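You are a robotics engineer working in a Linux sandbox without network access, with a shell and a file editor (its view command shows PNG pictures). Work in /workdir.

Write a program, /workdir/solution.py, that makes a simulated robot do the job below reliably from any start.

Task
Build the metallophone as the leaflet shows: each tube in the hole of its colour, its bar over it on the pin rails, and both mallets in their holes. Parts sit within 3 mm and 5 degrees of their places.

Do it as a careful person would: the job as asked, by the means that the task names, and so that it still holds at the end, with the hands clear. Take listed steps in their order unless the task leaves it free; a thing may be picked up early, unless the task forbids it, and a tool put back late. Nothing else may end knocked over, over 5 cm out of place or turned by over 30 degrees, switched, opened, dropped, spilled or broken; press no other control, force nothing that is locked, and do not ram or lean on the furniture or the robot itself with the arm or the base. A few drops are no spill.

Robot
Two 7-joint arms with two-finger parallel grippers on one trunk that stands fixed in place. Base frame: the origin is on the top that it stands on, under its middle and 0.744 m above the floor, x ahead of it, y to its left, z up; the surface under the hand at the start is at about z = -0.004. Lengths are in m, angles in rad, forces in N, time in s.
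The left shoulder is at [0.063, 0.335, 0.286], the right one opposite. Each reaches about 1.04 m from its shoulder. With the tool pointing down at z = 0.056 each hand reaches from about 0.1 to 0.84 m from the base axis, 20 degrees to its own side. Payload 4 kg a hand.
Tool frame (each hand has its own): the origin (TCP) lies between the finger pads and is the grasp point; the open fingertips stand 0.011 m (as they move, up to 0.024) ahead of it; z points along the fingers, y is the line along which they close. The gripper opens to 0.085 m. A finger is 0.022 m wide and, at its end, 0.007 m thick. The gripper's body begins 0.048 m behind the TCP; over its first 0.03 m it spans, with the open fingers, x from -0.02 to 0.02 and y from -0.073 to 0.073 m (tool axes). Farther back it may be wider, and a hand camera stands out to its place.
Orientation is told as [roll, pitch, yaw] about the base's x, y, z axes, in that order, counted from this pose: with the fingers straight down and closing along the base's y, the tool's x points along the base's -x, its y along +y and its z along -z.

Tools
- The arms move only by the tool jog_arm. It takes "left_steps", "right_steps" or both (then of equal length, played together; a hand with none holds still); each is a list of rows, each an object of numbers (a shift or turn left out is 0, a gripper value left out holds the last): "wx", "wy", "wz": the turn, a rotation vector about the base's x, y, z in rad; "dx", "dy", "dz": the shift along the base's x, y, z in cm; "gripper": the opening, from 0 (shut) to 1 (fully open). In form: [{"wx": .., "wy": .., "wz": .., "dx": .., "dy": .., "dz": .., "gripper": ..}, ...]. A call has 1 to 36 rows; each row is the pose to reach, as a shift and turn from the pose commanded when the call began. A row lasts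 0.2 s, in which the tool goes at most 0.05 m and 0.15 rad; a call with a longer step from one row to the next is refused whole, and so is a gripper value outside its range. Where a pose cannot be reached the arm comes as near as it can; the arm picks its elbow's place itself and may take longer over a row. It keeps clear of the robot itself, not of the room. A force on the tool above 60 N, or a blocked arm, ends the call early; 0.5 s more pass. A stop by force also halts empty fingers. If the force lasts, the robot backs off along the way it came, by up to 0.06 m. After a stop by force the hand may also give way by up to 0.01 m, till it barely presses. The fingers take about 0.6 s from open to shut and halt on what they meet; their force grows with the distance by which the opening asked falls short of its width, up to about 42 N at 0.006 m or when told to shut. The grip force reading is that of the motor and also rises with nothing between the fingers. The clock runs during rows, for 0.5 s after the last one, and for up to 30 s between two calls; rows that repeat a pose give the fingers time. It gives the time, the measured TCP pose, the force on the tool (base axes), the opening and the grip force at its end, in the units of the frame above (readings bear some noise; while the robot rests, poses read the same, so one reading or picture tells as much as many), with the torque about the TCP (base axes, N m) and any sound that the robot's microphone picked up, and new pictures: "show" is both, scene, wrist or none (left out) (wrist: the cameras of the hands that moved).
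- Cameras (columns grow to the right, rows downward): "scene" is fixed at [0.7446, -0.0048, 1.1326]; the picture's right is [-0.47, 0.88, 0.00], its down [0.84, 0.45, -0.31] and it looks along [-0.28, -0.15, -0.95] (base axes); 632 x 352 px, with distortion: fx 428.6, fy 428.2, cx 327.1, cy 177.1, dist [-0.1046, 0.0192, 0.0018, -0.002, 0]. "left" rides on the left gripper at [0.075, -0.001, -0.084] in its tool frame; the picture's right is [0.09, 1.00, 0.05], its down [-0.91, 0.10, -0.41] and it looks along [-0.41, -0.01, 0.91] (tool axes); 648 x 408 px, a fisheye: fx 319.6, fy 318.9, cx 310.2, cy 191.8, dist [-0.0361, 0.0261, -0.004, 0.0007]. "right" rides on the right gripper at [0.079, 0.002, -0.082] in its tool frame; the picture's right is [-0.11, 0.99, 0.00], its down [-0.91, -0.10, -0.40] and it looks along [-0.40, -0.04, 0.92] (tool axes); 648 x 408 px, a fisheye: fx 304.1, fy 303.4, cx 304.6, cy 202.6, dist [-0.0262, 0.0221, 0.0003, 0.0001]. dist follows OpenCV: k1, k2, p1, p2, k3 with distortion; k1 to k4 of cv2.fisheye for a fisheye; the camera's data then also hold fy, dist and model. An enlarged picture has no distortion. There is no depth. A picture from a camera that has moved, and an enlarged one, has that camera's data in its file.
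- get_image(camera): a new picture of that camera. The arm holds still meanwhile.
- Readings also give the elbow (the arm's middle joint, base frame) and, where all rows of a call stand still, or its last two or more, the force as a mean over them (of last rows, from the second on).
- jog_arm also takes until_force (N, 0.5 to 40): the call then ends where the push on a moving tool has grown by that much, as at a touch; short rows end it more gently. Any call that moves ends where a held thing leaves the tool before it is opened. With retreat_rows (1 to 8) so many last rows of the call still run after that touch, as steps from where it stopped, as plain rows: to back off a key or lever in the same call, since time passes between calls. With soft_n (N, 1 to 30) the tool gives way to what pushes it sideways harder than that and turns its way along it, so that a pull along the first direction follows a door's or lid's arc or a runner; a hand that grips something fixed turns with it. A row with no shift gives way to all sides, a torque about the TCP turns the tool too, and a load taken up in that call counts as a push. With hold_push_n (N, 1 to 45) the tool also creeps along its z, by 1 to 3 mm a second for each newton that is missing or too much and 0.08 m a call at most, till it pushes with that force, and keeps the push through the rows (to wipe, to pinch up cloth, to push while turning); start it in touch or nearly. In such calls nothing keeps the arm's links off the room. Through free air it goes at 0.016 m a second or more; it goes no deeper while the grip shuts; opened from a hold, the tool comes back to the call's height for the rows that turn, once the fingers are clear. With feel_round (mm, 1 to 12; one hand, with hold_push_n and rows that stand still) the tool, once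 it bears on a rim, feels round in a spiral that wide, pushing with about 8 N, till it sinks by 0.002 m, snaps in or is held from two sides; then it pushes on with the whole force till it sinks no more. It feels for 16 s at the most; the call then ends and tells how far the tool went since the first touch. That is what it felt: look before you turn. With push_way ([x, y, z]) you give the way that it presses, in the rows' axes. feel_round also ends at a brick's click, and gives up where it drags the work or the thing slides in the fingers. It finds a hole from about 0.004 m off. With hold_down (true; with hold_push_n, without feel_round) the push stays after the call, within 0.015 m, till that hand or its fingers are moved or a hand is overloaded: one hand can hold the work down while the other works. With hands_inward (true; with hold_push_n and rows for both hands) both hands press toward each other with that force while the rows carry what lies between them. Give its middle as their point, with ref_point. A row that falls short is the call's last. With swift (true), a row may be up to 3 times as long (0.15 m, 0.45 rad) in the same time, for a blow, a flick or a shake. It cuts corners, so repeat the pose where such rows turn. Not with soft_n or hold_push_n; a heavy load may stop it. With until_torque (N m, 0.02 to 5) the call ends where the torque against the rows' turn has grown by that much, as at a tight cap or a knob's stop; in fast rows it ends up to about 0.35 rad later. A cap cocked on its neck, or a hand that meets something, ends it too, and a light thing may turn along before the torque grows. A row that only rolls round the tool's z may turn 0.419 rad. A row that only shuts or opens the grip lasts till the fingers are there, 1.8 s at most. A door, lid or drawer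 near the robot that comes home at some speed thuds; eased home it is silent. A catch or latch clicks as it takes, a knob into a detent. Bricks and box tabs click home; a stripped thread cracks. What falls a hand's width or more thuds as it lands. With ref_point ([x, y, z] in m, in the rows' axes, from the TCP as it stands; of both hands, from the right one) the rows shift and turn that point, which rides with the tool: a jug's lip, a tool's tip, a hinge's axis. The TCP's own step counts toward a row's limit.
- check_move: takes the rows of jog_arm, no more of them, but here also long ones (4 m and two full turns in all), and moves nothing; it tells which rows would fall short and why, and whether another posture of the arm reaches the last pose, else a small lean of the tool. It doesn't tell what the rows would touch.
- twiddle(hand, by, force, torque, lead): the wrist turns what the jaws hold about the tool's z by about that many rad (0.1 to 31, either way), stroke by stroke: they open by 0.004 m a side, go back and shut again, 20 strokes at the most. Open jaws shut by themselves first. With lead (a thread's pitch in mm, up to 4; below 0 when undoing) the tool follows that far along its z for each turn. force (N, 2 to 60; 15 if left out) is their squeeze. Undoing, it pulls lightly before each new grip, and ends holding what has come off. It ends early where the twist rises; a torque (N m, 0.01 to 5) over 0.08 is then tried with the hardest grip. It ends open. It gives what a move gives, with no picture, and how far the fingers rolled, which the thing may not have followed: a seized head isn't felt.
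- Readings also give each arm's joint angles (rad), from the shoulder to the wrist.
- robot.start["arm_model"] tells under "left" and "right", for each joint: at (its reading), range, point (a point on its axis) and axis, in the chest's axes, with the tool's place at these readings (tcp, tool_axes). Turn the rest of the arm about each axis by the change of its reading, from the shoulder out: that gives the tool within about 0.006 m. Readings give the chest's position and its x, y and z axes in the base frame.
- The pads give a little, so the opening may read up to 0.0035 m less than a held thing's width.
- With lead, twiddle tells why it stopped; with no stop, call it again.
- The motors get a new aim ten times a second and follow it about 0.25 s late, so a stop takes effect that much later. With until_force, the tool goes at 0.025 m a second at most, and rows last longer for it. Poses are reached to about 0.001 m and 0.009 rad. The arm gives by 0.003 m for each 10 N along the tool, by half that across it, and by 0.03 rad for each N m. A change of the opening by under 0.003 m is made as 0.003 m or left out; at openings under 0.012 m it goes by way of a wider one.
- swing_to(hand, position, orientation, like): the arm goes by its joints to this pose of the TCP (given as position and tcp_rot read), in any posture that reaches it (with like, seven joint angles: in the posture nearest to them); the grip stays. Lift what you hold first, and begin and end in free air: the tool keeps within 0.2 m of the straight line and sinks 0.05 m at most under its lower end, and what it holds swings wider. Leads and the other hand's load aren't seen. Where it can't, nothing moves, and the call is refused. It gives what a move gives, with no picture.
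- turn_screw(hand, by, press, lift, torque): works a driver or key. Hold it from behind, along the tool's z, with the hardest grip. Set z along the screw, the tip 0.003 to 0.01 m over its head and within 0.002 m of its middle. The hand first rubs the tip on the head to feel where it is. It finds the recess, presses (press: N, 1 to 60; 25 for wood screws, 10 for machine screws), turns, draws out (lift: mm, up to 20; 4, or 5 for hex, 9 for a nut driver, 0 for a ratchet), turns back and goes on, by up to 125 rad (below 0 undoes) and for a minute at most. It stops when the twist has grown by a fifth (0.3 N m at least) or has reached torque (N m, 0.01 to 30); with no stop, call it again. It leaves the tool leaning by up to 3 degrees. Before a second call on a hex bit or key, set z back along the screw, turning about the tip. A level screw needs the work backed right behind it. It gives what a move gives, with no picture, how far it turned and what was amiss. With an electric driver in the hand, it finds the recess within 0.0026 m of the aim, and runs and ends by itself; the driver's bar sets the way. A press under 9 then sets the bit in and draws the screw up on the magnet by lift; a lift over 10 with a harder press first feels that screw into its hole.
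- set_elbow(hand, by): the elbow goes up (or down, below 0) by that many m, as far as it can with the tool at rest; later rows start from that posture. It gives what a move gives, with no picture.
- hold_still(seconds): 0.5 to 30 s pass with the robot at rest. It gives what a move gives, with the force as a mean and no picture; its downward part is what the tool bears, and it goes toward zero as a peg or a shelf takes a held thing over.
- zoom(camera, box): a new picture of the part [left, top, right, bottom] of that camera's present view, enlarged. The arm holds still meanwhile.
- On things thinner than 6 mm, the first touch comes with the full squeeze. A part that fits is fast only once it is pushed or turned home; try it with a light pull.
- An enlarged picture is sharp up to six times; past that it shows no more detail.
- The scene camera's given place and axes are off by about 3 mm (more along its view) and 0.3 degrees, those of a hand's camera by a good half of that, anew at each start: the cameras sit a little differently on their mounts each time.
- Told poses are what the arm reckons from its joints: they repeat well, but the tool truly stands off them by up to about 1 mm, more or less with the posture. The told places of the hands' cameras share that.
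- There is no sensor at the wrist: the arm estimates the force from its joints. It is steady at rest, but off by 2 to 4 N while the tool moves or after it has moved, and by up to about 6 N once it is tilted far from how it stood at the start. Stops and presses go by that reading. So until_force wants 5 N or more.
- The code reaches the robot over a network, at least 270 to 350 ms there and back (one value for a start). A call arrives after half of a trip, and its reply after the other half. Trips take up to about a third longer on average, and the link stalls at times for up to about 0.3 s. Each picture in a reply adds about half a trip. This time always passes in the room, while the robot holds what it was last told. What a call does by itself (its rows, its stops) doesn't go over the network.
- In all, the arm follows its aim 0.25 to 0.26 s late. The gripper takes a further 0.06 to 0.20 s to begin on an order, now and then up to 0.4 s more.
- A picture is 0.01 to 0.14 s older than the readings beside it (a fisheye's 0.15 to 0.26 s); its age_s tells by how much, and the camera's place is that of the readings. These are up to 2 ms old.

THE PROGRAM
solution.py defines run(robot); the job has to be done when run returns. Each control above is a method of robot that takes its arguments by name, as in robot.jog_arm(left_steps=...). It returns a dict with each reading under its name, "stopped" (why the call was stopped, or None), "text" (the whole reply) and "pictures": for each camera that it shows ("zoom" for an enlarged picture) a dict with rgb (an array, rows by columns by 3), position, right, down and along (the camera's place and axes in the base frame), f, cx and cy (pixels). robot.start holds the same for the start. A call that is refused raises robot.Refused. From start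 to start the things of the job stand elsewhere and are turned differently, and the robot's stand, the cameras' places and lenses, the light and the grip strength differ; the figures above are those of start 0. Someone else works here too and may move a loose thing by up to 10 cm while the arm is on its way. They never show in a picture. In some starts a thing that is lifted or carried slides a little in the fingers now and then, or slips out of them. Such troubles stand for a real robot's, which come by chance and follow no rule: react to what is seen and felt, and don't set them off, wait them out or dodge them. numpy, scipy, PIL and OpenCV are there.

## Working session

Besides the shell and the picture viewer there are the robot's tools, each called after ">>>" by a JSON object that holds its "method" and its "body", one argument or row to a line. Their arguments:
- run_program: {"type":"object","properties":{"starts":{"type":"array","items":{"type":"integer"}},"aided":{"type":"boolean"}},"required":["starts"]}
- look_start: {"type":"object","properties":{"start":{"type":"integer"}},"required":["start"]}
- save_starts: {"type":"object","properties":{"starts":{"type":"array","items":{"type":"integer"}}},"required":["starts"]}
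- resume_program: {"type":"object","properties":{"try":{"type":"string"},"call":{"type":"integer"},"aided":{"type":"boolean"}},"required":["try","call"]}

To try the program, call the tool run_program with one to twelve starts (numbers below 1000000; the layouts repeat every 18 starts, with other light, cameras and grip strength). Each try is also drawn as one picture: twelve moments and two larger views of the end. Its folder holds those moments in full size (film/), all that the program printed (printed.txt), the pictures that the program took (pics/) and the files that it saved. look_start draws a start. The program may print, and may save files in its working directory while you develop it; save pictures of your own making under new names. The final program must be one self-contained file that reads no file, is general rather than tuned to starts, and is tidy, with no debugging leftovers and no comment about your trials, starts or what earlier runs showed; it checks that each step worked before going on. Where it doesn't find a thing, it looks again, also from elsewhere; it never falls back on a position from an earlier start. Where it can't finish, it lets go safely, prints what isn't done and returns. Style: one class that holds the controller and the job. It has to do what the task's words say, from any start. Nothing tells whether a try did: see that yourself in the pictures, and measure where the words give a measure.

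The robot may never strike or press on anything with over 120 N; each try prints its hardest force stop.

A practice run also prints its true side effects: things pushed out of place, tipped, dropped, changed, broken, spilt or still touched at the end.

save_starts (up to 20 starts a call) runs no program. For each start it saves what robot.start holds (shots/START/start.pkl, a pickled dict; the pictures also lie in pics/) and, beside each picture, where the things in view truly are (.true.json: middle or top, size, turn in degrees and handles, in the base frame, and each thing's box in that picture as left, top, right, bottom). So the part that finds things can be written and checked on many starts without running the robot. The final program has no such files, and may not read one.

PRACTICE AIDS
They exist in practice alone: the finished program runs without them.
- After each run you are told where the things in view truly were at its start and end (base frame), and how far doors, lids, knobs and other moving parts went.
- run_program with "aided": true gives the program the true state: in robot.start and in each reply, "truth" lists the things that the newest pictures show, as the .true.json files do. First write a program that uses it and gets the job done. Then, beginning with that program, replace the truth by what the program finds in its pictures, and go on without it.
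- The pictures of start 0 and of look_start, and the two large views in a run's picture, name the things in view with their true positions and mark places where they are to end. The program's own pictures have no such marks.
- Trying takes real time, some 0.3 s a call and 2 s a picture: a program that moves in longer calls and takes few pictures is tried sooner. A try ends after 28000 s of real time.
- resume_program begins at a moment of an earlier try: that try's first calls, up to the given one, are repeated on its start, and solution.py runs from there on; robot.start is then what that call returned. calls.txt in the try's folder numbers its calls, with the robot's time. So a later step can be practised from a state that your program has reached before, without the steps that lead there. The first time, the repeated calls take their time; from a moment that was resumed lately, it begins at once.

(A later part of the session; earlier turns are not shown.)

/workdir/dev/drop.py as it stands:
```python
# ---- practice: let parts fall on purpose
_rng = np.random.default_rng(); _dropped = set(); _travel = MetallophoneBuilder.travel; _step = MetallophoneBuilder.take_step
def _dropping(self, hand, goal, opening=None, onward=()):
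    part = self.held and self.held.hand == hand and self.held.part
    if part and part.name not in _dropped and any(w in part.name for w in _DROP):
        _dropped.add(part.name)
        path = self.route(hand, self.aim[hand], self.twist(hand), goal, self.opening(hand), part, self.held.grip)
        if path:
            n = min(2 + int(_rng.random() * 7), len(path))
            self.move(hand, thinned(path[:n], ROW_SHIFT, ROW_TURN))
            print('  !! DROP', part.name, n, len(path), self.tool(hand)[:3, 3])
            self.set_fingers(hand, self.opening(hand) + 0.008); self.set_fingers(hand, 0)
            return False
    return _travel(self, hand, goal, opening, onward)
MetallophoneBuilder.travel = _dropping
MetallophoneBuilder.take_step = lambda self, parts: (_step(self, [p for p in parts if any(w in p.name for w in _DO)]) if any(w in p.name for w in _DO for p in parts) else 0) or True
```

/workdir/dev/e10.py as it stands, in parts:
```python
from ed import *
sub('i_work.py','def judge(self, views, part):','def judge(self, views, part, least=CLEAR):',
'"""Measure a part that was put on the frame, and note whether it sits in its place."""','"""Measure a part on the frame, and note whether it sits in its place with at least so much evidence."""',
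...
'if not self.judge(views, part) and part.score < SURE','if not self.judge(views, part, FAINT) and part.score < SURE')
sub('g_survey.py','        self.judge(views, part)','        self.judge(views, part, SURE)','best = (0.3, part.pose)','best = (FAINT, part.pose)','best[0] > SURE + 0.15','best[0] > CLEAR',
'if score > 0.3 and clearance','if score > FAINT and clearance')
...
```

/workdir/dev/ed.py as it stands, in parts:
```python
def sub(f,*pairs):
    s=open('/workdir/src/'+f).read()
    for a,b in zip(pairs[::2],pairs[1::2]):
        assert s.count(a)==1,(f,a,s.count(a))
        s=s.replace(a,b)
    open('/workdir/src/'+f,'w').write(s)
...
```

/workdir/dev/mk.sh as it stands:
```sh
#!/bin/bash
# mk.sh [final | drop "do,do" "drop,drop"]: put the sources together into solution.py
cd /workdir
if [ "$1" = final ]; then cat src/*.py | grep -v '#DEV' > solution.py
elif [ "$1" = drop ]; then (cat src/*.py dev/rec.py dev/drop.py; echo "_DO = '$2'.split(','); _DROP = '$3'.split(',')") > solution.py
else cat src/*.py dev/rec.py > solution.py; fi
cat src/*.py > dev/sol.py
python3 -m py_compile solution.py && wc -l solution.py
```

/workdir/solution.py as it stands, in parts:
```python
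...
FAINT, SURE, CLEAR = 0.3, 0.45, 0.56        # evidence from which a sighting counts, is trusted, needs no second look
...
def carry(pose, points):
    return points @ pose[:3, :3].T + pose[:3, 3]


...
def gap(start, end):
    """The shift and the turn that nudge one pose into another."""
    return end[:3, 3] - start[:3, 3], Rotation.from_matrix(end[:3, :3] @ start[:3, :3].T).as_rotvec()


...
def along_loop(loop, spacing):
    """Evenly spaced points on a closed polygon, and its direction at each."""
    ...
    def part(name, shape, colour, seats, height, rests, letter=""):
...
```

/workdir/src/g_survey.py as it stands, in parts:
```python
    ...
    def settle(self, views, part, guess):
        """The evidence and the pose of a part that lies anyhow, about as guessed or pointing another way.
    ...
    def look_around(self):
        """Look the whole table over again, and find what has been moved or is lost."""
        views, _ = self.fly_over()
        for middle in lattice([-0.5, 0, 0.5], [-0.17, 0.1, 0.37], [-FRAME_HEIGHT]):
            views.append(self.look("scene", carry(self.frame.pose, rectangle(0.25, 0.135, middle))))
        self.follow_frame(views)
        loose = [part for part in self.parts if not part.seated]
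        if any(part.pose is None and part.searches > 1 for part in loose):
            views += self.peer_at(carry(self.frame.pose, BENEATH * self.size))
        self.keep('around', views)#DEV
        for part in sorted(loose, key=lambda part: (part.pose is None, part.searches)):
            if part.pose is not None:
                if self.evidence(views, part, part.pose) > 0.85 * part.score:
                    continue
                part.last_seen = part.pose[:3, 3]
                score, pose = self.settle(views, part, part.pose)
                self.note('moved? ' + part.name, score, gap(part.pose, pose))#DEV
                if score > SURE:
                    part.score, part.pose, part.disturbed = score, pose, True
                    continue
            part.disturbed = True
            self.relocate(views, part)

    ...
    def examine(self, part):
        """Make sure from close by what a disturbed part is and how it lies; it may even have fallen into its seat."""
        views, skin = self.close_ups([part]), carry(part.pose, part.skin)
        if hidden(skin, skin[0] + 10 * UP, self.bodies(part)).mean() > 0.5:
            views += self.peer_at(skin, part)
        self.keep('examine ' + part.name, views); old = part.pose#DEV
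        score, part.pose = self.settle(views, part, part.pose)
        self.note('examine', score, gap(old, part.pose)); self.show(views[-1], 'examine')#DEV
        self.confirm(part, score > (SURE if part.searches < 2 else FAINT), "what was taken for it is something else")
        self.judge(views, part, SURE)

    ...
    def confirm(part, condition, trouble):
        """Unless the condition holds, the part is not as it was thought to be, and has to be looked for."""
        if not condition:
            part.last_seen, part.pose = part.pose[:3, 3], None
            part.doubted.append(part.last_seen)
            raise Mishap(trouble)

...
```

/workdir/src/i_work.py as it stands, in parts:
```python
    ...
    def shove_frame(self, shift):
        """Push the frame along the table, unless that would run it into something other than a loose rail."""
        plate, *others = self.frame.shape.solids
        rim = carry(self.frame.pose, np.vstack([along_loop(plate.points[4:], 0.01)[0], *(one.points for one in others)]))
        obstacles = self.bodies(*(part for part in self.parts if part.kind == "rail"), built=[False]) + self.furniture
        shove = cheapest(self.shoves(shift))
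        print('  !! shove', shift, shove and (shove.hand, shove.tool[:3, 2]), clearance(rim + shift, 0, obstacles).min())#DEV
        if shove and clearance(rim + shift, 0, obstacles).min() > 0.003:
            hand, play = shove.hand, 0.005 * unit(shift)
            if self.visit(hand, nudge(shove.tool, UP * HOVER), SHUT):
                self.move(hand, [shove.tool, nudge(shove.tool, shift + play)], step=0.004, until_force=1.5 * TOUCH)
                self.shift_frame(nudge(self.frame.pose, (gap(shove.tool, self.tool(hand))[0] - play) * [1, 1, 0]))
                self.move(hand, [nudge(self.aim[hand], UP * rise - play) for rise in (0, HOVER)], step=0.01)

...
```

```bash
cd /workdir && cat src/a_head.py src/f_arms.py
```

```text
"""Build the metallophone in the leaflet's order: tubes, pin rails, bars, mallets.

Every thing is a small model of convex solids. The same models serve to find it in pictures,
to measure it to a fraction of a millimetre, and to keep the hands clear of it.
Lengths are in metres, angles in radians, and poses are 4 x 4 matrices.
"""
from functools import lru_cache
from heapq import heappop, heappush
from itertools import chain, islice, product
from types import SimpleNamespace as Record

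import cv2
import numpy as np
from numpy.linalg import inv, norm
from scipy.ndimage import gaussian_filter1d
from scipy.optimize import least_squares, linear_sum_assignment
from scipy.spatial import ConvexHull
from scipy.spatial.transform import Rotation

HANDS = ("left", "right")
UP = np.array([0.0, 0.0, 1.0])
FINGERS_DOWN = np.diag([-1.0, 1.0, -1.0])
FULL_OPENING, SHUT = 0.085, 0.002
ROW_SHIFT, ROW_TURN, ROWS_A_CALL = 0.045, 0.14, 36
STRETCH = (0.262, 0.727)        # usable distances from shoulder to wrist
BEND = 2.0                      # usable bend of the wrist
STEEPEST_LEAN = 1.2             # of the tool from upright
BERTH = 0.39                    # distance that a travelling tool keeps from its shoulder
OVERHEAD = 0.36                 # a tool this high clears all that stands on the table
HOVER = 0.04                    # height over its grip from which a part is measured
TOUCH = 14.0                    # newtons at which a careful move stops
GIVE = 0.0003                   # how far the arm gives way to each newton
EDGE_CONTRAST = 14.0            # grey levels of an edge that counts half
FAINT, SURE, CLEAR = 0.3, 0.45, 0.56        # evidence from which a sighting counts, is trusted, needs no second look
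MOUNT_ERRORS = ([[0.005], [0.005]], [[0.002], [0.003]])     # shift and turn: fixed camera, hand's camera
LEVEL = np.diag([0.003, 0.003, 0.0005, 0.001, 0.001, 0.03])     # how a thing that rests level may be off
STEADY = np.diag([0.0015, 0.0015, 0.001, 0.002, 0.002, 0.005])
ASKEW = np.diag([0.003, 0.003, 0.003, 0.03, 0.03, 0.03])
IN_HAND = np.diag([0.003, 0.0015, 0.004, 0.02, 0.04, 0.02])
ABOUT_TIP = 0.0005 * np.array([[1, 0, 0, 0, 5.26, 0], [0, 1, 0, -5.26, 0, 0], [0, 0, 8, 0, 0, 0], *np.zeros((3, 6))])
SCATTER = np.random.default_rng(0).normal(size=(2000, 6)) * (0.3 + abs(np.linspace(-2, 2, 2000)))[:, None]
LEADS = np.array([[0, 0], [0, 0], [13, 0], [-13, 0], [0, 10], [0, -10], [26, 0], [-26, 0]]) * 1e-4   # aim of each try
CONCESSIONS = np.array([[0, 0], [0, 1], [0, 2], [0, 3], [0, 4], [6, 3], [-6, 3]]) * 1e-3   # of a grasp: aside, back
CELL = 0.002                    # grid on which things are searched for

# The kit at its nominal size, from the lowest note to the highest; its true size is measured.
COLOURS = {"red": (160, 62, 56), "orange": (190, 105, 58), "yellow": (192, 155, 58), "green": (82, 125, 76),
           "teal": (75, 125, 128), "blue": (68, 83, 145), "purple": (115, 80, 140), "pink": (190, 122, 143)}
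LETTERS = "CDEFGABC"
PARTS_A_STEP = (8, 2, 4, 4, 2)  # of the leaflet: tubes, rails, low bars, high bars, mallets
FELT, RUBBER = (105, 42, 45), (47, 43, 44)
TUBE_LENGTHS = 0.082 * 2 ** (-np.array([0, 2, 4, 5, 7, 9, 11, 12]) / 12)
HOLE_PITCH = 0.037
HOLES_X = (np.arange(8) - 3.5) * HOLE_PITCH
DOWELS = np.array([[-0.156, 0.0497], [0.156, 0.03265]])
PINS_Y = np.interp(HOLES_X, *DOWELS.T)
MALLET_HOLE = (0.1733, 0.06215)
FRAME_HEIGHT, FOOT_HEIGHT, DOWEL_HEIGHT, COLLAR_HEIGHT = 0.1004, 0.0138, 0.0139, 0.0102
RAIL_HEIGHT, FELT_HEIGHT, PIN_HEIGHT = 0.0165, 0.002, 0.0143
BAR_WIDTH, BAR_HEIGHT, RACK_HEIGHT, RACK_FLOOR = 0.028, 0.0061, 0.012, 0.0043
BACKGROUNDS = np.array([[0.13, 0.02, 0.025], [0.09, -0.02, 0.025], [0.06, 0.022, 0.025], [0.17, 0, 0]])   # plain spots
BENEATH = np.mgrid[-0.13:0.13:9j, -0.07:0.07:5j, -0.1:-0.05:2j].reshape(3, -1).T     # the space under the frame's top
HEAD_RADII, SHAFT_LENGTH, SHAFT_TAPER, STAND_FLOOR = (0.0122, 0.0141), 0.19, 0.0035, 0.0057


# ---------------------------------------------------------------- the controller and the job

class Mishap(Exception):
    """A step did not go as it should."""


def require(condition, trouble):
    if not condition:
        raise Mishap(trouble)


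def other_than(hand):
    return HANDS[hand == "left"]


class MetallophoneBuilder:
    def __init__(self, robot):
        self.robot = robot
        self.readings = dict(robot.start)
        self.aim = {hand: self.tool(hand) for hand in HANDS}
        self.arms = {hand: self.measure_arm(hand) for hand in HANDS}
        lenses = [make_view(picture, name) for name, picture in robot.start["pictures"].items()]
        self.cameras = {lens.camera: Record(lens=lens, error=np.eye(4), balance=np.full(3, lens.gain, np.float32))
                        for lens in lenses}
        for hand in HANDS:
            self.cameras[hand].mount = inv(self.tool(hand)) @ self.cameras[hand].lens.told
            self.arms[other_than(hand)].neighbour = self.parked_arm(hand)
        self.pole = [lathe([(0.03, 0.1), (0.03, 1.0)], (-0.004, 0))], np.eye(4)
        trunk = [lathe([(0.054, -0.01), (0.054, 0.05)]), block(0.085, 0.029, 0.05, 0.125, (-0.035, 0))]
        trunk += [lathe([(0.055, -0.01), (0.055, 0.33)], arm.shoulder[:2]) for arm in self.arms.values()]
        self.size, self.table = 1.0, 0.0
        self.frame = self.leaflet = self.work_area = None
        self.parts, self.ground, self.furniture = [], [], [(trunk, np.eye(4)), self.pole]
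        self.held, self.unreached = None, []

    # ------------------------------------------------------------ the arms

    def ask(self, control, **arguments):
        """Use one of the robot's controls and keep its readings. Gives the reply, or None if it was refused."""
        try:
            reply = getattr(self.robot, control)(**arguments)
        except self.robot.Refused:
            return None
        self.readings.update(reply)
        return reply

    def measure_arm(self, hand):
        model = self.robot.start["arm_model"][hand]
        joints = np.array(model["point"]) + self.readings["chest position"]
        return Record(shoulder=np.r_[joints[0, :2], joints[1, 2]], upper=norm(joints[3] - joints[1]),
                      fore=norm(joints[5] - joints[3]), wrist=norm(np.subtract(model["tcp"], model["point"][5])),
                      first_sense=np.sign(model["axis"][0][2]),
                      last_sense=-np.sign(np.dot(model["axis"][6], model["tool_axes"][2])))

    def tool(self, hand):
        return tool_pose(self.readings[hand + "_position"], self.readings[hand + "_tcp_rot"])

    def opening(self, hand):
        return self.readings[hand + "_gripper_width"]

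    def posture(self, hand, tool):
        """The arm with its elbow up: how far it stretches, how its wrist bends, and its last joint's twist."""
        arm = self.arms[hand]
        wrist = tool[:3, 3] - arm.wrist * tool[:3, 2]
        stretch, out = norm(wrist - arm.shoulder), unit(wrist - arm.shoulder)
        ahead = min((stretch ** 2 + arm.upper ** 2 - arm.fore ** 2) / (2 * stretch), arm.upper)
        elbow = arm.shoulder + ahead * out + np.sqrt(arm.upper ** 2 - ahead ** 2) * unit(UP - out[2] * out)
        x, y, z = unit(wrist - elbow) @ tool[:3, :3]
        return Record(stretch=stretch, elbow=elbow, wrist=wrist, bend=np.arccos(z), twist=np.arctan2(y, x))

    def arm_spheres(self, hand, elbow, wrist):
        centres = np.vstack([np.linspace(self.arms[hand].shoulder, elbow, 10), np.linspace(elbow, wrist, 8)])
        return np.c_[centres, np.full(len(centres), 0.048)]

    def twist(self, hand):
        return self.arms[hand].last_sense * self.readings[hand + "_joint angles"][6]

    def within_reach(self, hand, tool, spare=0.0):
        """The pose, shifted on the level or set more upright as far as the arm's length and its wrist's bend need."""
        arm = self.arms[hand]
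        out = tool[:3, 3] - arm.wrist * tool[:3, 2] - arm.shoulder
        level, height = out * [1, 1, 0], out[2]
        least, most = (side_of(bound, height) for bound in np.add(STRETCH, [spare, -spare]))
        droop = np.arccos(tool[:3, 2] @ unit(level))
        climb = arm.fore * min(np.sin(BEND - droop - 0.05), height / (arm.upper + arm.fore))
        bent = side_of(arm.fore, climb) + side_of(arm.upper, height - climb)
        if bent < norm(level) and droop > BEND:
            return self.within_reach(hand, nudge(tool, turn=0.02 * unit(np.cross(UP, tool[:3, 2]))), spare)
        return nudge(tool, unit(level) * np.clip(norm(level), max(least, 0.17), min(most, bent)) - level)

    def rows(self, hand, poses):
        """The poses as rows for the arm; their turns run on smoothly past half a turn."""
        rows, last = [], np.zeros(3)
        for pose in poses:
            shift, turn = gap(self.aim[hand], pose)
            last = min((turn, turn - 2 * np.pi * unit(turn)), key=lambda same: norm(same - last))
            rows.append(dict(zip(("dx", "dy", "dz", "wx", "wy", "wz"), np.r_[100 * shift, last].tolist())))
        return rows

    def move(self, hand, poses, opening=None, step=ROW_SHIFT, rest=0, **stops):
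        """Go through the poses in straight lines and then stand for some rows. False if it was stopped."""
        path, last, may_touch = [], self.aim[hand], bool(stops) or not poses
        for pose in poses:
            shift, turn = gap(last, pose)
            count = int(max(norm(shift) / step, norm(turn) / ROW_TURN)) + 1
            path += [nudge(last, shift * share, turn * share) for share in np.arange(1, count + 1) / count]
            last = pose
        path += [last] * rest
        for first in range(0, len(path), ROWS_A_CALL):
            some = path[first:first + ROWS_A_CALL]
            rows = self.rows(hand, some)
            if opening is not None:
                rows[0]["gripper"] = min(opening / FULL_OPENING, 1.0)
            reply = self.ask("jog_arm", **{hand + "_steps": rows}, **stops)
            shift, turn = gap(some[-1], self.tool(hand))
            if not reply or reply["stopped"] or norm(shift) > (0.007 if may_touch else 0.004) or norm(turn) > 0.03:
                self.aim[hand] = self.tool(hand)
                return False
            self.aim[hand] = some[-1] if may_touch else nudge(some[-1], shift / 4, turn / 4)
        return True

    def set_fingers(self, hand, opening):
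        return self.move(hand, [], opening, rest=1)

    def raise_elbow(self, hand):
        """Keep the arm's links high above the things on the table."""
        wanted = self.posture(hand, self.tool(hand)).elbow - self.readings[hand + "_elbow"]
        if norm(wanted) > 0.07 and wanted[2] > 0.012:
            self.ask("set_elbow", hand=hand, by=min(float(wanted[2]), 0.4))

    def swing(self, hand, goal):
        """Go to a pose by the joints, into the posture in which all links lie in one upright plane."""
        arm, posture = self.arms[hand], self.posture(hand, goal)
        out = unit((posture.wrist - arm.shoulder) * [1, 1, 0])
        upper, fore = unit(posture.elbow - arm.shoulder), unit(posture.wrist - posture.elbow)
        joints = np.array([arm.first_sense * bearing(out), np.arcsin(upper @ out), 0, np.arccos(upper @ fore), 0,
                           posture.bend, arm.last_sense * posture.twist])
        if abs(joints - self.readings[hand + "_joint angles"]).max() > 0.4:
            self.ask("swing_to", hand=hand, position=goal[:3, 3].tolist(), orientation=tool_angles(goal).tolist(),
                     like=joints.tolist())
            self.aim[hand] = self.tool(hand)

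    def parking_pose(self, hand):
        """High up at the arm's own side, out of the other arm's way."""
        shoulder = self.arms[hand].shoulder
        aside = 0.55 * np.sign(shoulder[1])
        spot = shoulder * [1, 1, 0] + [BERTH * np.cos(aside), BERTH * np.sin(aside), OVERHEAD + 0.04]
        return tool_pose(spot, (0, 0, aside + np.pi + np.clip(self.twist(hand), -2.4, 2.4)))

    def parked_arm(self, hand):
        """The body that a parked arm is for the other one."""
        tool, shoulder = self.parking_pose(hand), self.arms[hand].shoulder
        elbow = self.posture(hand, tool).elbow + UP * 0.05
        upper = solid(np.vstack([circle(0.06, shoulder), circle(0.06, elbow)]))
        return [lathe([(0.06, 0), (0.06, shoulder[2])], shoulder[:2]), upper,
                lathe([(0.1, tool[2, 3] - 0.02), (0.1, elbow[2])], tool[:2, 3])], np.eye(4)

    def bodies(self, *without, built=(True, False)):
        """The known things; built picks the frame with what sits on it, the others, or both."""
        things = [(self.frame, True), (self.leaflet, False), *((part, part.seated) for part in self.parts)]
        return [(thing.shape.solids, thing.pose) for thing, on_frame in things if on_frame in built
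                and all(thing is not one for one in (None, *without)) and thing.pose is not None]

    def arm_room(self, hand, tools, without=None):
        """The free room round the arm's links at each pose of the tool."""
        postures = [self.posture(hand, tool) for tool in tools]
        links = np.array([self.arm_spheres(hand, posture.elbow, posture.wrist) for posture in postures])
        bodies = self.bodies(without) + [self.pole, self.arms[hand].neighbour]
        return clearance(links[..., :3], links[..., 3], bodies).min(1)

    def room(self, hand, tools, opening, part=None, grip=None):
        """The free room round the arm, the hand and the part in its grip, at each pose."""
        load = carry(inv(grip), part.skin) if part else ()
        bodies = self.bodies(part) + self.furniture + self.ground + [self.arms[hand].neighbour]
        return np.minimum(hand_room(tools, opening, bodies, load), self.arm_room(hand, tools, part))

    def sweep(self, hand, start, twist, goal):
        """Places on the level, and angles, that lead the tool round its shoulder. The wrist turns the free way.

        Close to the shoulder the tool mainly goes in or out, for a turn there would wind up the arm.
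        """
        first, last = tool_angles(start), tool_angles(goal)
        outs = np.array([start, goal])[:, :2, 3] - self.arms[hand].shoulder[:2]
        radii, (begin, end) = norm(outs, axis=1), bearing(outs)
        spin = self.posture(hand, goal).twist - twist + end - begin
        last[2] += 2 * np.pi * round((first[2] + spin - last[2]) / (2 * np.pi))
        count = int(max((np.ptp(radii) + abs(end - begin) * 0.7) / 0.02, norm(last - first) / 0.065)) + 2
        angles = np.linspace(begin, end, count)
        berth = np.minimum(radii[0] + 0.5 * abs(angles - begin), radii[1] + 0.5 * abs(angles - end))
        radii = np.maximum(np.linspace(*radii, count), np.minimum(berth, BERTH))
        places = self.arms[hand].shoulder[:2] + np.c_[np.cos(angles), np.sin(angles)] * radii[:, None]
        return list(zip(places, np.linspace(first, last, count)))

    def route(self, hand, start, twist, goal, opening, part=None, grip=None):
        """Poses that lead up, across and down to the goal, as low as is safe; None if there is no such way."""
        across, best = self.sweep(hand, start, twist, goal), None
        lowest = max(start[2, 3], goal[2, 3], 0 if self.ground else OVERHEAD)
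        ends = self.room(hand, [start, goal], opening, part, grip)
        for height in np.arange(lowest, max(lowest, OVERHEAD) + 0.13, 0.03):
            climbs = [[nudge(end, UP * rise) for rise in np.arange(0, height - end[2, 3], 0.02)]
                      for end in (start, goal)]
            path = climbs[0] + [tool_pose((*at, height), angles) for at, angles in across] + climbs[1][::-1]
            path = [start, *(self.within_reach(hand, pose) for pose in path[1:-1]), goal]
            places = np.array(path)[:, :3, 3]
            wanted = np.min([np.full(len(path), 0.015), *(free - 0.002 + 0.05 * norm(places - at, axis=1)
                                                          for free, at in zip(ends, places[[0, -1]]))], 0)
            spare = (self.room(hand, path, opening, part, grip) - wanted).min()
            if best is None or spare > best[0] + 0.001 or spare >= 0:
                best = spare, path
            if spare >= 0:
                break
        return best[1] if best[0] > -0.012 else None

    def reaches(self, hand, path):
        """Whether the robot, by its own word, can follow these poses."""
        some = path[::-(len(path) // ROWS_A_CALL + 1)][::-1]
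        reply = self.ask("check_move", **{hand + "_steps": self.rows(hand, some)})
        if reply and "every row is in reach" not in reply["text"]: print('   !! check', reply["text"][:400])#DEV
        return not reply or "every row is in reach" in reply["text"]

    def travel(self, hand, goal, opening=None, onward=()):
        """Take the hand, with what it holds, to a pose in free air from which it can reach some onward poses."""
        load = (self.held.part, self.held.grip) if self.held and self.held.hand == hand else ()
        path = self.route(hand, self.aim[hand], self.twist(hand), goal, opening or self.opening(hand), *load)
        if not path: print('   !! no route')#DEV
        path = path and thinned(path, ROW_SHIFT, ROW_TURN)
        if not (path and self.reaches(hand, [*path, *onward]) and self.move(hand, path, opening, rest=2)):
            return False
        self.raise_elbow(hand)
        return True

    def park(self, hand):
        """Wait high up at the arm's own side, out of the other arm's way. Gives whether the hand got there."""
        goal = self.parking_pose(hand)
        spot = goal[:3, 3]
        if norm(self.tool(hand)[:3, 3] - spot) > 0.03:
            if not self.travel(hand, goal):
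                self.move(hand, [self.within_reach(hand, nudge(self.aim[hand], UP * rise))
                                 for rise in np.linspace(0, spot[2] - self.aim[hand][2, 3], 10)])
            if self.tool(hand)[2, 3] > OVERHEAD - 0.04:
                self.swing(hand, goal)
        return norm(self.tool(hand)[:3, 3] - spot) < 0.03

    # ------------------------------------------------------------ the cameras

    def camera_now(self, name):
        camera = self.cameras[name]
        told = self.tool(name) @ camera.mount if name in HANDS else camera.lens.told
        return Record(**{**vars(camera.lens), "pose": told @ camera.error})

    def look(self, name, points=None):
        """A new picture, enlarged on some points if any are given, with the robot masked out."""
        if points is None:
            picture = self.robot.get_image(camera=name)["pictures"][name]
        else:
            lens = self.camera_now(name)
            limit = np.array(lens.mask.shape[::-1])
            pixels = project(lens, points)
            pixels = pixels[pixels[:, 0] > -999].clip(0, limit) if pixels.max() > -999 else limit[None] / 2
            low, high = (pixels.min(0) - 12).clip(0, limit - 40), (pixels.max(0) + 12).clip(40, limit)
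            picture = self.robot.zoom(camera=name, box=[int(edge) for edge in (*low, *high)])["pictures"]["zoom"]
        view = self.corrected(make_view(picture, name))
        view.call = len(self.robot.log) - 1#DEV
        for hand in HANDS:
            tool, spheres = self.tool(hand), gripper_spheres(self.opening(hand))
            if hand == name:
                spheres = spheres[spheres[:, 2] > -0.09]
            spheres = np.c_[carry(tool, spheres[:, :3]), spheres[:, 3] * 1.25 + 0.0015]
            if hand != name:
                links = self.arm_spheres(hand, self.readings[hand + "_elbow"], self.posture(hand, tool).wrist)
                spheres = np.vstack([spheres, links]) + [0, 0, 0, 0.008]
            mask_out(view, spheres)
        return view

    def corrected(self, view):
        camera = self.cameras[view.camera]
        view.pose, view.balance = view.told @ camera.error, camera.balance / view.gain
        return view

    def overview(self):
        for hand in HANDS:
            self.park(hand)
        return self.look("scene")

    def viewing_pose(self, hand, target, twist, lean=0.0, height=OVERHEAD):
        """The tool's pose from which the hand's camera sees the target, or the nearest to it that the arm reaches."""
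        out = target - self.arms[hand].shoulder
        tool = tool_pose(np.r_[target[:2], height], (0, -lean, bearing(out) + np.pi + twist))
        camera = tool @ self.cameras[hand].mount
        ray = camera[:3, :3] @ [0, -0.15, 1]
        tool[:3, 3] += target - camera[:3, 3] - ray * (target[2] - camera[2, 3]) / ray[2]
        tool[0, 3] = max(tool[0, 3], 0.2 + 0.3 * max(tool[0, 2], 0))
        return self.within_reach(hand, tool, 0.025)

    def visit(self, hand, goal, opening=FULL_OPENING):
        """Take the empty hand to a pose, if need be by way of its parking place. Gives whether it got there."""
        self.park(other_than(hand))
        return self.travel(hand, goal, opening) or self.park(hand) and self.travel(hand, goal, opening)
```

```bash
cd /workdir && cat src/h_plan.py; cat dev/ed.py; cat dev/smoke.py
```

```text
    # ------------------------------------------------------------ planning

    def strain(self, hand, tool, rise):
        """How awkward a pose, and the one that far above it, are for the arm; infinite beyond its limits."""
        spare = np.array([[(posture.stretch - STRETCH[0]) / 0.04, (STRETCH[1] - posture.stretch) / 0.02,
                           (2.9 - abs(posture.twist)) / 0.7, (BEND - posture.bend) / 0.15, (posture.bend - 0.3) / 0.3]
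                          for posture in (self.posture(hand, tool), self.posture(hand, nudge(tool, UP * rise)))]).min(0)
        if spare.min() < 0 or any(hand == other and np.allclose(tool, pose, atol=0.12) and
                                  norm(gap(tool, pose)[0]) < 0.02 for other, pose in self.unreached):
            return np.inf
        lean = np.arccos(min(-tool[2, 2], 1))
        return max(lean, 3 * lean - 1.6) + ((1 - spare).clip(0) ** 2).sum()

    def crowding(self, grasp, part, bodies):
        """How tight the way straight down to a grasp is; infinite where the hand or the arm would touch."""
        column = [nudge(grasp.tool, UP * rise) for rise in np.arange(0, 0.125, 0.012)]
        free = min(hand_room(column, grasp.opening, bodies + self.furniture + [self.arms[grasp.hand].neighbour]).min(),
                   self.arm_room(grasp.hand, [grasp.tool, nudge(grasp.tool, UP * 0.25)], part).min() / 2)
        return np.inf if free < 0.0025 else 0.7 * max(1 - free / 0.014, 0) ** 2

    def grasps(self, part):
        """Costs and ways to take the part as it lies; if need be less deep, off centre or less open."""
        options = []
        for hold, hand in product(part.shape.holds, HANDS):
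            beside = [([one], part.pose) for one in part.shape.solids[hold.beside]]
            for deepest, roll in approaches(part, hold):
                cost = self.strain(hand, deepest, HOVER) + 2 * roll + 14 * abs(hold.at[0]) + 0.2 * hold.spare
                cost += 0.02 * abs(self.posture(hand, deepest).twist - self.twist(hand))
                for aside, shy in CONCESSIONS if cost < np.inf else ():
                    tool = deepest @ place((aside, 0, -shy))
                    if not beside or hand_room([tool], hold.width, beside)[0] > 0.0005:
                        loss = 120 * shy + 300 * abs(aside) + slightness(part, tool, hold.width)
                        options += [(cost + loss + risk,
                                     Record(hand=hand, part=part, tool=tool, grip=grip_on(part, tool), width=hold.width,
                                            opening=min(hold.width + play, FULL_OPENING)))
                                    for play, risk in ((0.01 + 0.008 * roll, 0), (0.005, 2))]
        return options

    def free_seats(self, part):
        """The part's seats that no other part has taken."""
        taken = [other.pose[:3, 3] for other in self.parts if other.seated and other is not part]
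        seats = [self.frame.pose @ seat for seat in part.seats]
        return [seat for seat in seats if all(norm(seat[:3, 3] - at) > 0.008 for at in taken)]

    def release_poses(self, grasp, spots):
        """Tool poses that put a grasped part at one of some spots, or else in a seat, and if they turn it round."""
        goals = np.array(spots or self.free_seats(grasp.part))
        tools = goals[:, None] @ turns_about_z(24 if grasp.part.round else 2) @ grasp.grip
        upright = tools[..., 2, 2] < -np.cos(STEEPEST_LEAN)
        return list(zip(tools[upright], np.nonzero(upright)[1] > 0))

    def releases(self, grasp, spots=()):
        """Ways to let go of a grasped part at one of some spots, or else in a seat, cheapest first.

        Where the fingers can't go all the way down, the part slides the rest; a little farther if it is held askew.
        """
        def surcharge(release):
            planned, utmost = (0.004, 0.01) if spots else (part.shape.drop, part.shape.drop + 0.002)
            heights = np.arange(0, (utmost if self.held else planned) + 0.0005, 0.001)
            under = self.bodies(part, built=[True]) + self.ground
            clear = hand_room([nudge(release.tool, UP * height) for height in heights], release.opening, under) > 0.001
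            if not clear[-1]:
                return np.inf
            release.drop = heights[len(clear) - np.argmin(np.r_[clear[::-1], False])]
            return 40 * release.drop + self.crowding(release, part, self.bodies(part, built=[False]))

        hand, part, options, eye = grasp.hand, grasp.part, [], self.camera_now("scene").pose[:3, 3]
        for tool, turned in self.release_poses(grasp, spots):
            cost = self.strain(hand, tool, part.shape.entry + 0.015) + (1.5 if part.letter and turned else 0)
            cost += 0.03 * abs(self.posture(hand, tool).twist - self.twist(hand)) if self.held else 0
            cost += 2 * max(tool[:3, 2] @ unit((tool[:3, 3] - eye) * [1, 1, 0]), 0) * (part.kind == "mallet")
            options.append((cost, Record(hand=hand, tool=tool, opening=min(grasp.width + 0.006, FULL_OPENING))))
        return cheapest_first(options, surcharge)

    def plans(self, part, spots=(), patience=None):
        """Grasps that serve to take the part and to put it at one of some spots, or else in a seat, cheapest first.

        A fallen tube is never seated at once, for the fingers would hold it too loosely.
        With patience, only so many of the easiest grasps are looked into.
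        """
        def surcharge(grasp):
            on_table, on_rack = (hand_room([grasp.tool], grasp.opening, low)[0] < 0.0008
                                 for low in (self.ground[:1], self.ground))
            cost = np.inf if on_table else 4 * on_rack + self.crowding(grasp, part, self.bodies(part))
            if cost < np.inf:
                more, grasp.release = next(self.releases(grasp, spots), (np.inf, None))
                cost += more
            return cost

        options = self.grasps(part) if spots or part.kind != "tube" or part.pose[2, 2] > 0.9 else []
        options = (option for option in sorted(options, key=first_item) if self.release_poses(option[1], spots))
        return cheapest_first(list(islice(options, patience)), surcharge)

    def effort(self, part):
        return np.inf if part.seated or part.pose is None else next((cost for cost, _ in self.plans(part)), np.inf)

    def free_spots(self, part, rest):
        """Poses, well apart, in which the part could rest on the table among the other things, the roomiest first.

        What rolls is kept far from the table's front edge.
        """
        front = -0.13 if part.round else -0.27
        places = carry(self.frame.pose, lattice(spread(0.5, 0.03), np.arange(front, 0.28, 0.03), [0]))
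        places[:, 2] = self.table + 0.005
        places = places[clearance(places, 0, [self.work_area]) < 0]
        yaws = [0] if part.round and rest[2, 2] > 0.9 else bearing(self.frame.pose[:3, 0]) + np.arange(8) * np.pi / 4
        poses = [place((*at[:2], self.table), UP * yaw) @ rest for at, yaw in product(places, yaws)]
        floors = np.array([carry(pose, part.skin) for pose in poses]) * [1, 1, 0] + UP * (self.table + 0.005)
        obstacles, spots = self.bodies(part) + self.furniture + self.ground[1:], []
        room = clearance(np.hstack([floors, floors + UP * 0.09]), 0, obstacles, 0.08).min(1)
        room *= clearance(floors, 0, [self.work_area], 0.08).max(1) < 0.04
        for apart, index in product((0.08, 0.04), np.argsort(-room)[:(room > 0.015).sum()]):
            if len(spots) < 60 and all(apartness(poses[index], spot) > apart for spot in spots):
                spots.append(poses[index])
        return spots

    def stopovers(self, part, rest, onward=()):
        """Free spots on the table from which the part could go on to one of the onward spots, or else to a seat.

        A rail may also be let go on one of its lower edges, from where it tips upright.
        """
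        here, spots = part.pose, []
        for spot in self.free_spots(part, rest):
            part.pose, nearby = spot, sum(norm(gap(spot, other)[0]) < 0.15 for other in spots)
            if (nearby < (20 if part.kind == "rail" else 3) and apartness(spot, here) > 0.03
                    and self.first_with_routes(islice(self.plans(part, onward, patience=200), 4))):
                spots.append(spot)
        part.pose = here
        rolls = (-0.4, 0.4) if part.kind == "rail" else ()
        return spots + [spot @ place(UP * 0.0024, (roll, 0, 0)) for spot in spots for roll in rolls]

    def first_with_routes(self, plans):
        """The cheapest of some plans for which there is a way to the part, and on from there."""
        for _, grasp in islice(plans, 60):
            hand, over, twist = grasp.hand, nudge(grasp.tool, UP * HOVER), self.posture(grasp.hand, grasp.tool).twist
            goal = nudge(grasp.release.tool, UP * (grasp.part.shape.entry + 0.015))
            if (self.route(hand, self.aim[hand], self.twist(hand), over, grasp.opening)
                    and self.route(hand, over, twist, goal, grasp.width, grasp.part, grasp.grip)):
                return grasp
        return None

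    def choose_grasp(self, part):
        """A grasp that seats the part, else one that lays it out for that, else one that moves it into the open."""
        grasp, spots = self.first_with_routes(self.plans(part)), []
        for rest in (part.rests[0], part.rests[-1]):
            if not grasp:
                spots = self.stopovers(part, rest, spots)
                grasp = self.first_with_routes(self.plans(part, spots))
        return grasp and Record(**vars(grasp), spots=spots)

    def shoves(self, shift):
        """Ways to push the frame so far by the middle of its edge, with shut fingers, cheapest first."""
        def surcharge(shove):
            stations = [Record(**{**vars(shove), "tool": nudge(shove.tool, share * shift)}) for share in (0, 0.5, 1)]
            return max(self.strain(one.hand, one.tool, HOVER) + self.crowding(one, None, self.bodies(built=[False]))
                       for one in stations)

        options = []
        for lean, yaw in lattice(spread(0.4, 0.4), bearing(shift) + np.arange(12) * np.pi / 6):
            tool = tool_pose(self.frame.pose[:3, 3] - UP * 0.008, (0, lean, yaw)) @ place(-UP * finger_length(SHUT))
            tools = [nudge(tool, -unit(shift) * back) for back in np.arange(0.07, 0.13, 0.001)]
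            tool = tools[np.argmax(hand_room(tools, SHUT, self.bodies(built=[True])) > 0.005)]
            options += [(0, Record(hand=hand, tool=tool, opening=SHUT)) for hand in HANDS]
        return cheapest_first(options, surcharge)

def sub(f,*pairs):
    s=open('/workdir/src/'+f).read()
    for a,b in zip(pairs[::2],pairs[1::2]):
        assert s.count(a)==1,(f,a,s.count(a))
        s=s.replace(a,b)
    open('/workdir/src/'+f,'w').write(s)
import re,glob
def redef(text,after=None):
    """replace (or add after another) each def in text"""
    ind=re.match(r'\n*( *)',text).group(1)
    for chunk in re.split(r'\n+(?=%sdef )'%ind,text.strip('\n')):
        name=re.match(r' *def (\w+)',chunk).group(1)
        def find(n):
            for f in sorted(glob.glob('/workdir/src/*.py')):
                s=open(f).read();m=re.search(r'^%sdef %s\(.*\n(?:\n*%s .*\n)+'%(ind,n,ind),s,re.M)
                if m: return f,s,m
        r=find(name)
        if r: f,s,m=r; s=s[:m.start()]+chunk+'\n'+s[m.end():]
        else: f,s,m=find(after); s=s[:m.end()]+('\n' if ind else '\n\n')+chunk+'\n'+s[m.end():]
        open(f,'w').write(s); after=name
def undef(name,ind='    '):
    for f in glob.glob('/workdir/src/*.py'):
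        s=open(f).read();open(f,'w').write(re.sub(r'^%sdef %s\(.*\n(?:\n*%s .*\n)+\n*'%(ind,name,ind),'',s,flags=re.M))
# smoke.py RUN START [old]: replay a recorded try through the present code
from ov import *
import sol,io,contextlib
MetallophoneBuilder.show=MetallophoneBuilder.keep=MetallophoneBuilder.note=lambda*a:0
if len(sys.argv)>3: sol.PARTS_A_STEP=(8,2,8,2)
r=Replay(rundir(int(sys.argv[1]),int(sys.argv[2])));s=io.StringIO()
try:
    with contextlib.redirect_stdout(s): sol.run(r)
except Done as e: print(e)
print(r.at,len(r.log),s.getvalue().split('\n')[-2])
```

```bash
cd /workdir/dev && cat > e.py <<'EOF'
from ed import *
sub('g_survey.py','''        score, part.pose = self.settle(views, part, part.pose)
        self.note('examine', score, gap(old, part.pose)); self.show(views[-1], 'examine')#DEV
        self.confirm(part, score > (SURE if part.searches < 2 else FAINT), "what was taken for it is something else")
''','''        score, pose = self.settle(views, part, part.pose)
        self.note('examine', score, gap(old, pose)); self.show(views[-1], 'examine')#DEV
        self.confirm(part, score > (SURE if part.searches < 2 else FAINT), "what was taken for it is something else")
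        part.pose = pose
''')
EOF
python3 e.py; cd ..; dev/mk.sh final; awk 'length>120{print FILENAME": "FNR": "length": "$0}' solution.py; python3 -m pyflakes solution.py 2>&1 | head; tail -8 solution.py
```

```text
2016 solution.py
solution.py: 1918: 121:         rim = carry(self.frame.pose, np.vstack([along_loop(plate.points[4:], 0.01)[0], *(one.points for one in others)]))
python3.13: No module named pyflakes
            missing = ", ".join(part.name for part in self.parts if not part.seated)
            print(f"Not done: {trouble}. Not in place: {missing if self.parts else 'all parts'}.")
        for hand in HANDS:
            self.park(hand)


def run(robot):
    MetallophoneBuilder(robot).build()
```

```bash
cd /workdir && cat src/e_search.py; cat dev/sum.sh; cat dev/ends.py
```

```text
def plan_view(view, cells, others):
    """The picture laid onto a level grid of points, and how much it can be trusted at each."""
    eye, pixels = view.pose[:3, 3], project(view, cells)
    drop = eye[2] - cells[0, 0, 2]
    coarseness = ((cells - eye) ** 2).sum(-1) / (view.focal[0] * drop)
    seen = sample(view.mask, pixels, cv2.INTER_NEAREST)
    steps = np.array([cells[0, 1] - cells[0, 0], cells[1, 0] - cells[0, 0]])
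    for solids, pose in others:
        for one in solids:
            rays = carry(pose, one.points) - eye
            if rays[:, 2].max() > -drop - 0.002:
                shadow = (eye - rays * drop / rays[:, 2:].clip(-drop, -0.02) - cells[0, 0]) @ steps.T / CELL ** 2
                cv2.fillConvexPoly(seen, cv2.convexHull(shadow.astype(np.int32)), 0)
    smooth = cv2.GaussianBlur(view.rgb, (0, 0), max(0.4 * CELL * view.focal[0] / drop, 0.3))
    trust = cv2.erode(seen, np.ones((3, 3))) / (1 + (coarseness / 0.0025) ** 4)
    return sample(smooth, pixels), trust.astype(np.float32)


def paint_shows(shape, eye):
    """Which painted points an eye in the shape's frame sees. Those deep inside tell of a colour on all sides."""
    inside = [(shape.paint @ one.planes[:, :3].T + one.planes[:, 3]).max(1) < -0.004 for one in shape.solids]
    return np.any([~hidden(shape.paint, eye, [(shape.solids, np.eye(4))], -0.0002), *inside], 0)


def footprint(shape, rest):
    """Edge points, their directions and painted points of a resting shape, seen from above."""
    eye = carry(inv(rest), 10 * UP)
    loops = [silhouette(one, eye) for one in shape.drawn] + shape.marks
    points, ways = map(np.vstack, zip(*(along_loop(loop, CELL) for loop in loops)))
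    shown = ~hidden(points, eye, [(shape.solids, np.eye(4))], -0.00005)
    return carry(rest, points[shown]), ways[shown] @ rest[:3, :3].T, carry(rest, shape.paint[paint_shows(shape, eye)])


def search(views, shape, area, heights, colour=None, rest=np.eye(4), yaws=(0,), others=(), count=3):
    """Slide a resting shape over an area, which is a pose and two half lengths.

    Gives the best (score, pose) pairs; the shape's origin lies at one of the heights.
    """
    ground, half_x, half_y = area
    xs, ys = spread(half_x, CELL), spread(half_y, CELL)
    cells = carry(ground, lattice(xs, ys, [0])).reshape(len(xs), len(ys), 3).transpose(1, 0, 2).copy()
    points, ways, paint = footprint(shape, rest)
    radius = int(norm(points[:, :2], axis=1).max() / CELL) + 2
    found = []
    for height in heights:
        cells[..., 2] = height + max(shape.level * rest[2, 2], *shape.tips[:, 2] * rest[2, 2], 0)
        evidence, weight = np.zeros(cells.shape, np.float32), 0.15
        for view in views:
            rgb, trust = plan_view(view, cells, others)
            evidence[..., :2] += edge_field(rgb, 0.7) * trust[..., None]
            if colour is not None:
                evidence[..., 2] += likeness(rgb * view.balance, colour) * trust
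            weight += trust
        evidence = np.pad(evidence / weight[..., None], ((radius, radius), (radius, radius), (0, 0)))
        best, best_yaw = np.full(cells.shape[:2], -9, np.float32), np.zeros(cells.shape[:2])
        for yaw in yaws:
            turn = place(turn=(0, 0, yaw))[:2, :3].T
            stamp = np.zeros((2 * radius + 1, 2 * radius + 1, 3), np.float32)
            column, row = (points @ turn / CELL + radius).round().astype(int).T
            np.add.at(stamp[..., :2], (row, column), doubled(unit(ways @ turn)) / len(points))
            column, row = (paint @ turn / CELL + radius).round().astype(int).T
            np.add.at(stamp[..., 2], (row, column), 1 / max(len(paint), 1))
            score = cv2.matchTemplate(evidence, stamp, cv2.TM_CCORR)
            best_yaw[score > best] = yaw
            best = np.maximum(best, score)
        for _ in range(count):
            _, score, _, (column, row) = cv2.minMaxLoc(best)
            pose = ground @ place(turn=(0, 0, best_yaw[row, column])) @ rest
            pose[:3, 3] = (*cells[row, column, :2], height)
            found.append((score, pose))
            body = points @ place(turn=(0, 0, best_yaw[row, column]))[:2, :3].T / CELL + (column, row)
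            body = (body[:, None] + lattice([-2, 3], [-2, 3])).reshape(-1, 2)
            cv2.fillConvexPoly(best, cv2.convexHull(body.astype(np.int32)), -9)
    return sorted(found, key=lambda pair: -pair[0])[:count]


def tint(rgb):
    """Hue and saturation as a complex number."""
    red, green, blue = np.moveaxis(np.asarray(rgb, np.float32), -1, 0)
    return (red - (green + blue) / 2 + 0.866j * (green - blue)) / ((red + green + blue) / 3 + 15)


def likeness(rgb, colour):
    """How much like a colour these are, from 0 to 1. Shade and glare count far less than hue."""
    wanted = tint(colour)
    off = (tint(rgb) - wanted) * np.exp(-1j * np.angle(wanted))
    shade = np.log((np.mean(rgb, -1) + 15) / (np.mean(colour) + 15))
    return 1 / (1 + (off.real / (0.12 + 0.3 * abs(wanted))) ** 2 + (off.imag / 0.17) ** 2 + (shade / 0.8) ** 2)


def colours_at(view, shape, pose, others=()):
    """The colours at a shape's painted points; not a number where they are hidden."""
    points, eye = carry(pose, shape.paint), view.pose[:3, 3]
    seen = in_sight(view, points) & paint_shows(shape, carry(inv(pose), eye)) & ~hidden(points, eye, others)
    return np.where(seen[:, None], sample(view.rgb, project(view, points)) * view.balance, np.nan)


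def letter_match(view, part, pose):
    """How well a bar's middle looks like its letter, standing upright (-1 to 1)."""
    canvas = cv2.putText(np.zeros((120, 120), np.uint8), part.letter, (20, 100), cv2.FONT_HERSHEY_SIMPLEX, 3, 255, 13)
    left, top, width, height = cv2.boundingRect(canvas)
    letter = cv2.resize(canvas[top:top + height, left:left + width], (25, 29), interpolation=cv2.INTER_AREA)
    grid = lattice(-spread(0.25, 0.018), -spread(0.216, 0.018), [0]) * part.shape.holds[0].width + UP * part.shape.level
    points = carry(pose, grid)
    if not in_sight(view, points).all():
        return 0.0
    whiteness = sample(view.rgb, project(view, points)).min(1)
    return unit(whiteness - whiteness.mean()) @ unit(letter.ravel() - letter.mean())


def letter_upright(views, part, pose):
    """A bar's pose or that pose turned round, whichever shows its letter upright."""
    ways = (pose, pose @ place(turn=UP * np.pi))
    return max(ways, key=lambda way: sum(letter_match(view, part, way) for view in views if part.letter))


def shaft_end_scores(view, shape, poses, axis):
    """For poses of a held mallet, 0.001 rad apart about an axis, how well the hand's picture shows its end.

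    There an edge runs across the shaft, whose sides show before that place but not beyond.
    """
    pose, span = poses[len(poses) // 2], 35
    rim = np.array([np.cross(pose[:3, 2], axis), axis]) @ pose[:3, :3]
    arc = np.linspace(-np.pi / 2, np.pi / 2, 13)
    points, ways = (np.c_[np.cos(at), np.sin(at)] @ rim for at in (arc, arc + np.pi / 2))
    edges = edge_support(view, shape.end + points * shape.radius, ways, np.array(poses), 0.00016)
    across, sides = edges[:, 3:-3].mean(1), np.convolve(edges[:, [0, -1]].mean(1), np.ones(span) / span)
    return across + (sides - 0.7 * np.roll(sides, -span - 15).clip(0))[:len(poses)]


def heightened(view):
    """The view with its contrast raised, so that faint edges count in full."""
    return Record(**{**vars(view), "rgb": view.rgb * 3, "fields": {}})


def best_of(views, shape, pose, changes, others=(), slack=0.0, spacing=0.004):
    """The score and pose of that change (a shift and a turn) which suits the pictures best."""
    poses = [nudge(pose, change[:3], change[3:]) for change in changes]
    scores = agreement(views, shape, poses, others, slack, spacing)
    return scores.max(), poses[scores.argmax()]


def explore(views, shape, expected, freedom, others=(), enough=0.8):
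    """Like fit, but it starts from many poses, so that it doesn't settle on the wrong edges. Gives score and pose."""
    def merit(pose):
        unlikeliness = norm(np.concatenate(gap(expected, pose)) @ np.linalg.pinv(freedom))
        return agreement(views, shape, [pose], others, 0.0002, 0.005)[0] - 0.012 * unlikeliness

    best = fit(views, shape, expected, freedom, others, 0.002, 0.003)
    for share, slack in ((1, 0.3 * abs(freedom[:, :3]).max()), (0.5, 0.0008), (0.4, 0.0006)):
        if merit(best) < enough:
            poses = [nudge(best, change[:3], change[3:]) for change in share * SCATTER @ freedom]
            likeliest = np.argsort(-agreement(views, shape, poses, others, slack, 0.008))[:2 + 6 // len(views)]
            fitted = [fit(views, shape, poses[at], freedom, others, 0.0015, 0.003) for at in likeliest]
            best = max(best, *fitted, key=merit)
    best = fit(views, shape, best, freedom, others, 0.001)
    return merit(best), best


def follow_shaft(views, shape, head, others):
    """The pose of a fallen mallet whose head has been found. Its shaft may point anywhere, and lean on something."""
    turns = np.pad(lattice(spread(0.6, 0.04), spread(0.26, 0.02), [0]), ((0, 0), (3, 0)))
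    level = [place(head, UP * yaw) @ place(turn=(np.pi / 2, 0, 0)) for yaw in np.arange(12) * np.pi / 6]
    found = [best_of(views, shape, pose, in_axes(pose, turns), others, 0.0015, 0.008) for pose in level]
    return max(found, key=first_item)[1]


def tumble(views, part, guess, others):
    """The pose of a tube that is about where it was guessed, but may point anywhere and lean on something."""
    centre = part.skin.mean(0)
    ways = [place(carry(guess, centre), UP * yaw) @ place(turn=(np.pi / 2 + slope, 0, 0)) @ place(-centre)
            for yaw, slope in lattice(np.arange(18) * np.pi / 9, spread(1.0, 0.33))]
    found = [best_of(views, part.shape, way, slides(0.015, 0.005, rise=0.02), others, 0.003, 0.008) for way in ways]
    return [pose for _, pose in sorted(found, key=first_item)[-4:]]


def lean_in(views, shape, pose, slide):
    """The pose of a held mallet, which may have slid so far. It and the views' poses are in the tool's frame."""
    along = pose[:3, 2]
    across = unit(np.cross(along, carry(pose, shape.tips[0]) - views[0].pose[:3, 3]))
    sway, nod = np.r_[0, 0, 0, np.cross(across, along)], np.r_[0, 0, 0, across]
    for changes in (np.outer(spread(slide, 0.0005), np.r_[along, 0, 0, 0]), np.outer(spread(0.1, 0.001), sway)):
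        _, pose = best_of(views, shape, pose, changes, slack=0.0005, spacing=0.005)
    views, angles = [heightened(view) for view in views], spread(0.25, 0.001)
    poses = [nudge(pose, turn=across * angle) for angle in angles]
    scores = np.mean([shaft_end_scores(view, shape, poses, across) for view in views], 0) - abs(angles)
    print('   lean', views[0].camera, scores.argmax() - 250, scores.max().round(2), scores[abs(angles - angles[scores.argmax()]) > 0.03].max().round(2), [int((shaft_end_scores(v, shape, poses, across) - abs(angles)).argmax() - 250) for v in views])#DEV
    return fit(views, shape.stub, poses[scores.argmax()], 0.01 * np.array([sway, nod]), (), 0.0008, 0.0005)


def slides(reach, step, yaw=0.0, yaw_step=1.0, rise=0.0):
    """Changes of a thing that stays level."""
    return lattice(spread(reach, step), spread(reach, step), spread(rise, 2 * step), [0], [0], spread(yaw, yaw_step))


#!/bin/bash
# sum.sh RUN [width]: the notable lines of each try
for d in /workdir/runs/$(printf %03d $1)_*; do echo "== ${d##*_}"; grep -E '!!|^[a-z]+ [a-z]+: |CRASH|Error|File "|Not done|is built|^real' $d/printed.txt | grep -v 'mishap at' | cut -c1-${2:-130} | head -${3:-25}; done
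# ends.py RUN [cols w]: the last close-up of each try
import sys,glob
from PIL import Image,ImageDraw
ds=sorted(glob.glob('/workdir/runs/%03d_*'%int(sys.argv[1])))
cols=int(sys.argv[2]) if len(sys.argv)>2 else 4;W=int(sys.argv[3]) if len(sys.argv)>3 else 330
S=Image.new('RGB',(W*cols,W*-(-len(ds)//cols)))
for i,d in enumerate(ds):
    f=sorted(glob.glob(d+'/pics/*zoom.png'),key=lambda f:int(f.split('/')[-1].split('_')[0]))[-int(sys.argv[4]) if len(sys.argv)>4 else -2]
    im=Image.open(f).convert('RGB');im.thumbnail((W,W));im=im.point(lambda v:255*(v/255)**.65);ImageDraw.Draw(im).text((4,4),d.split('_')[-1],fill='cyan');S.paste(im,(i%cols*W,i//cols*W))
S.save('/workdir/v/e.png')
```

```bash
cd /workdir/dev && cat > e.py <<'EOF'
from ed import *
sub('i_work.py','''        plate, *others = self.frame.shape.solids
        rim = carry(self.frame.pose, np.vstack([along_loop(plate.points[4:], 0.01)[0], *(one.points for one in others)]))
''','''        plate, *others = (one.points for one in self.frame.shape.solids)
        rim = carry(self.frame.pose, np.vstack([along_loop(plate[4:], 0.01)[0], *others]))
''')
EOF
python3 e.py; cd ..; dev/mk.sh final; awk 'length>120' solution.py; python3 - <<'EOF'
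import ast,re
s=open('/workdir/solution.py').read();t=ast.parse(s)
names=set()
for n in ast.walk(t):
    if isinstance(n,(ast.FunctionDef,ast.ClassDef)): names.add(n.name)
for n in t.body:
    if isinstance(n,ast.Assign):
        for x in ast.walk(n.targets[0]):
            if isinstance(x,ast.Name): names.add(x.id)
    if isinstance(n,(ast.Import,ast.ImportFrom)):
        for a in n.names: names.add(a.asname or a.name)
print([n for n in names if len(re.findall(r'\b'+n+r'\b',s))<2])
EOF
cp -r src src_039; dev/mk.sh; cd dev; time python3 smoke.py 27 142
```

```text
2016 solution.py
['__init__']
2092 solution.py
559 560 The metallophone is built.
real	3m2.003s
user	3m4.005s
sys	0m0.907s
```

```bash
cd /workdir && dev/mk.sh final && cp solution.py final_039.py && grep -c DEV solution.py
```

```text
2016 solution.py
0
```

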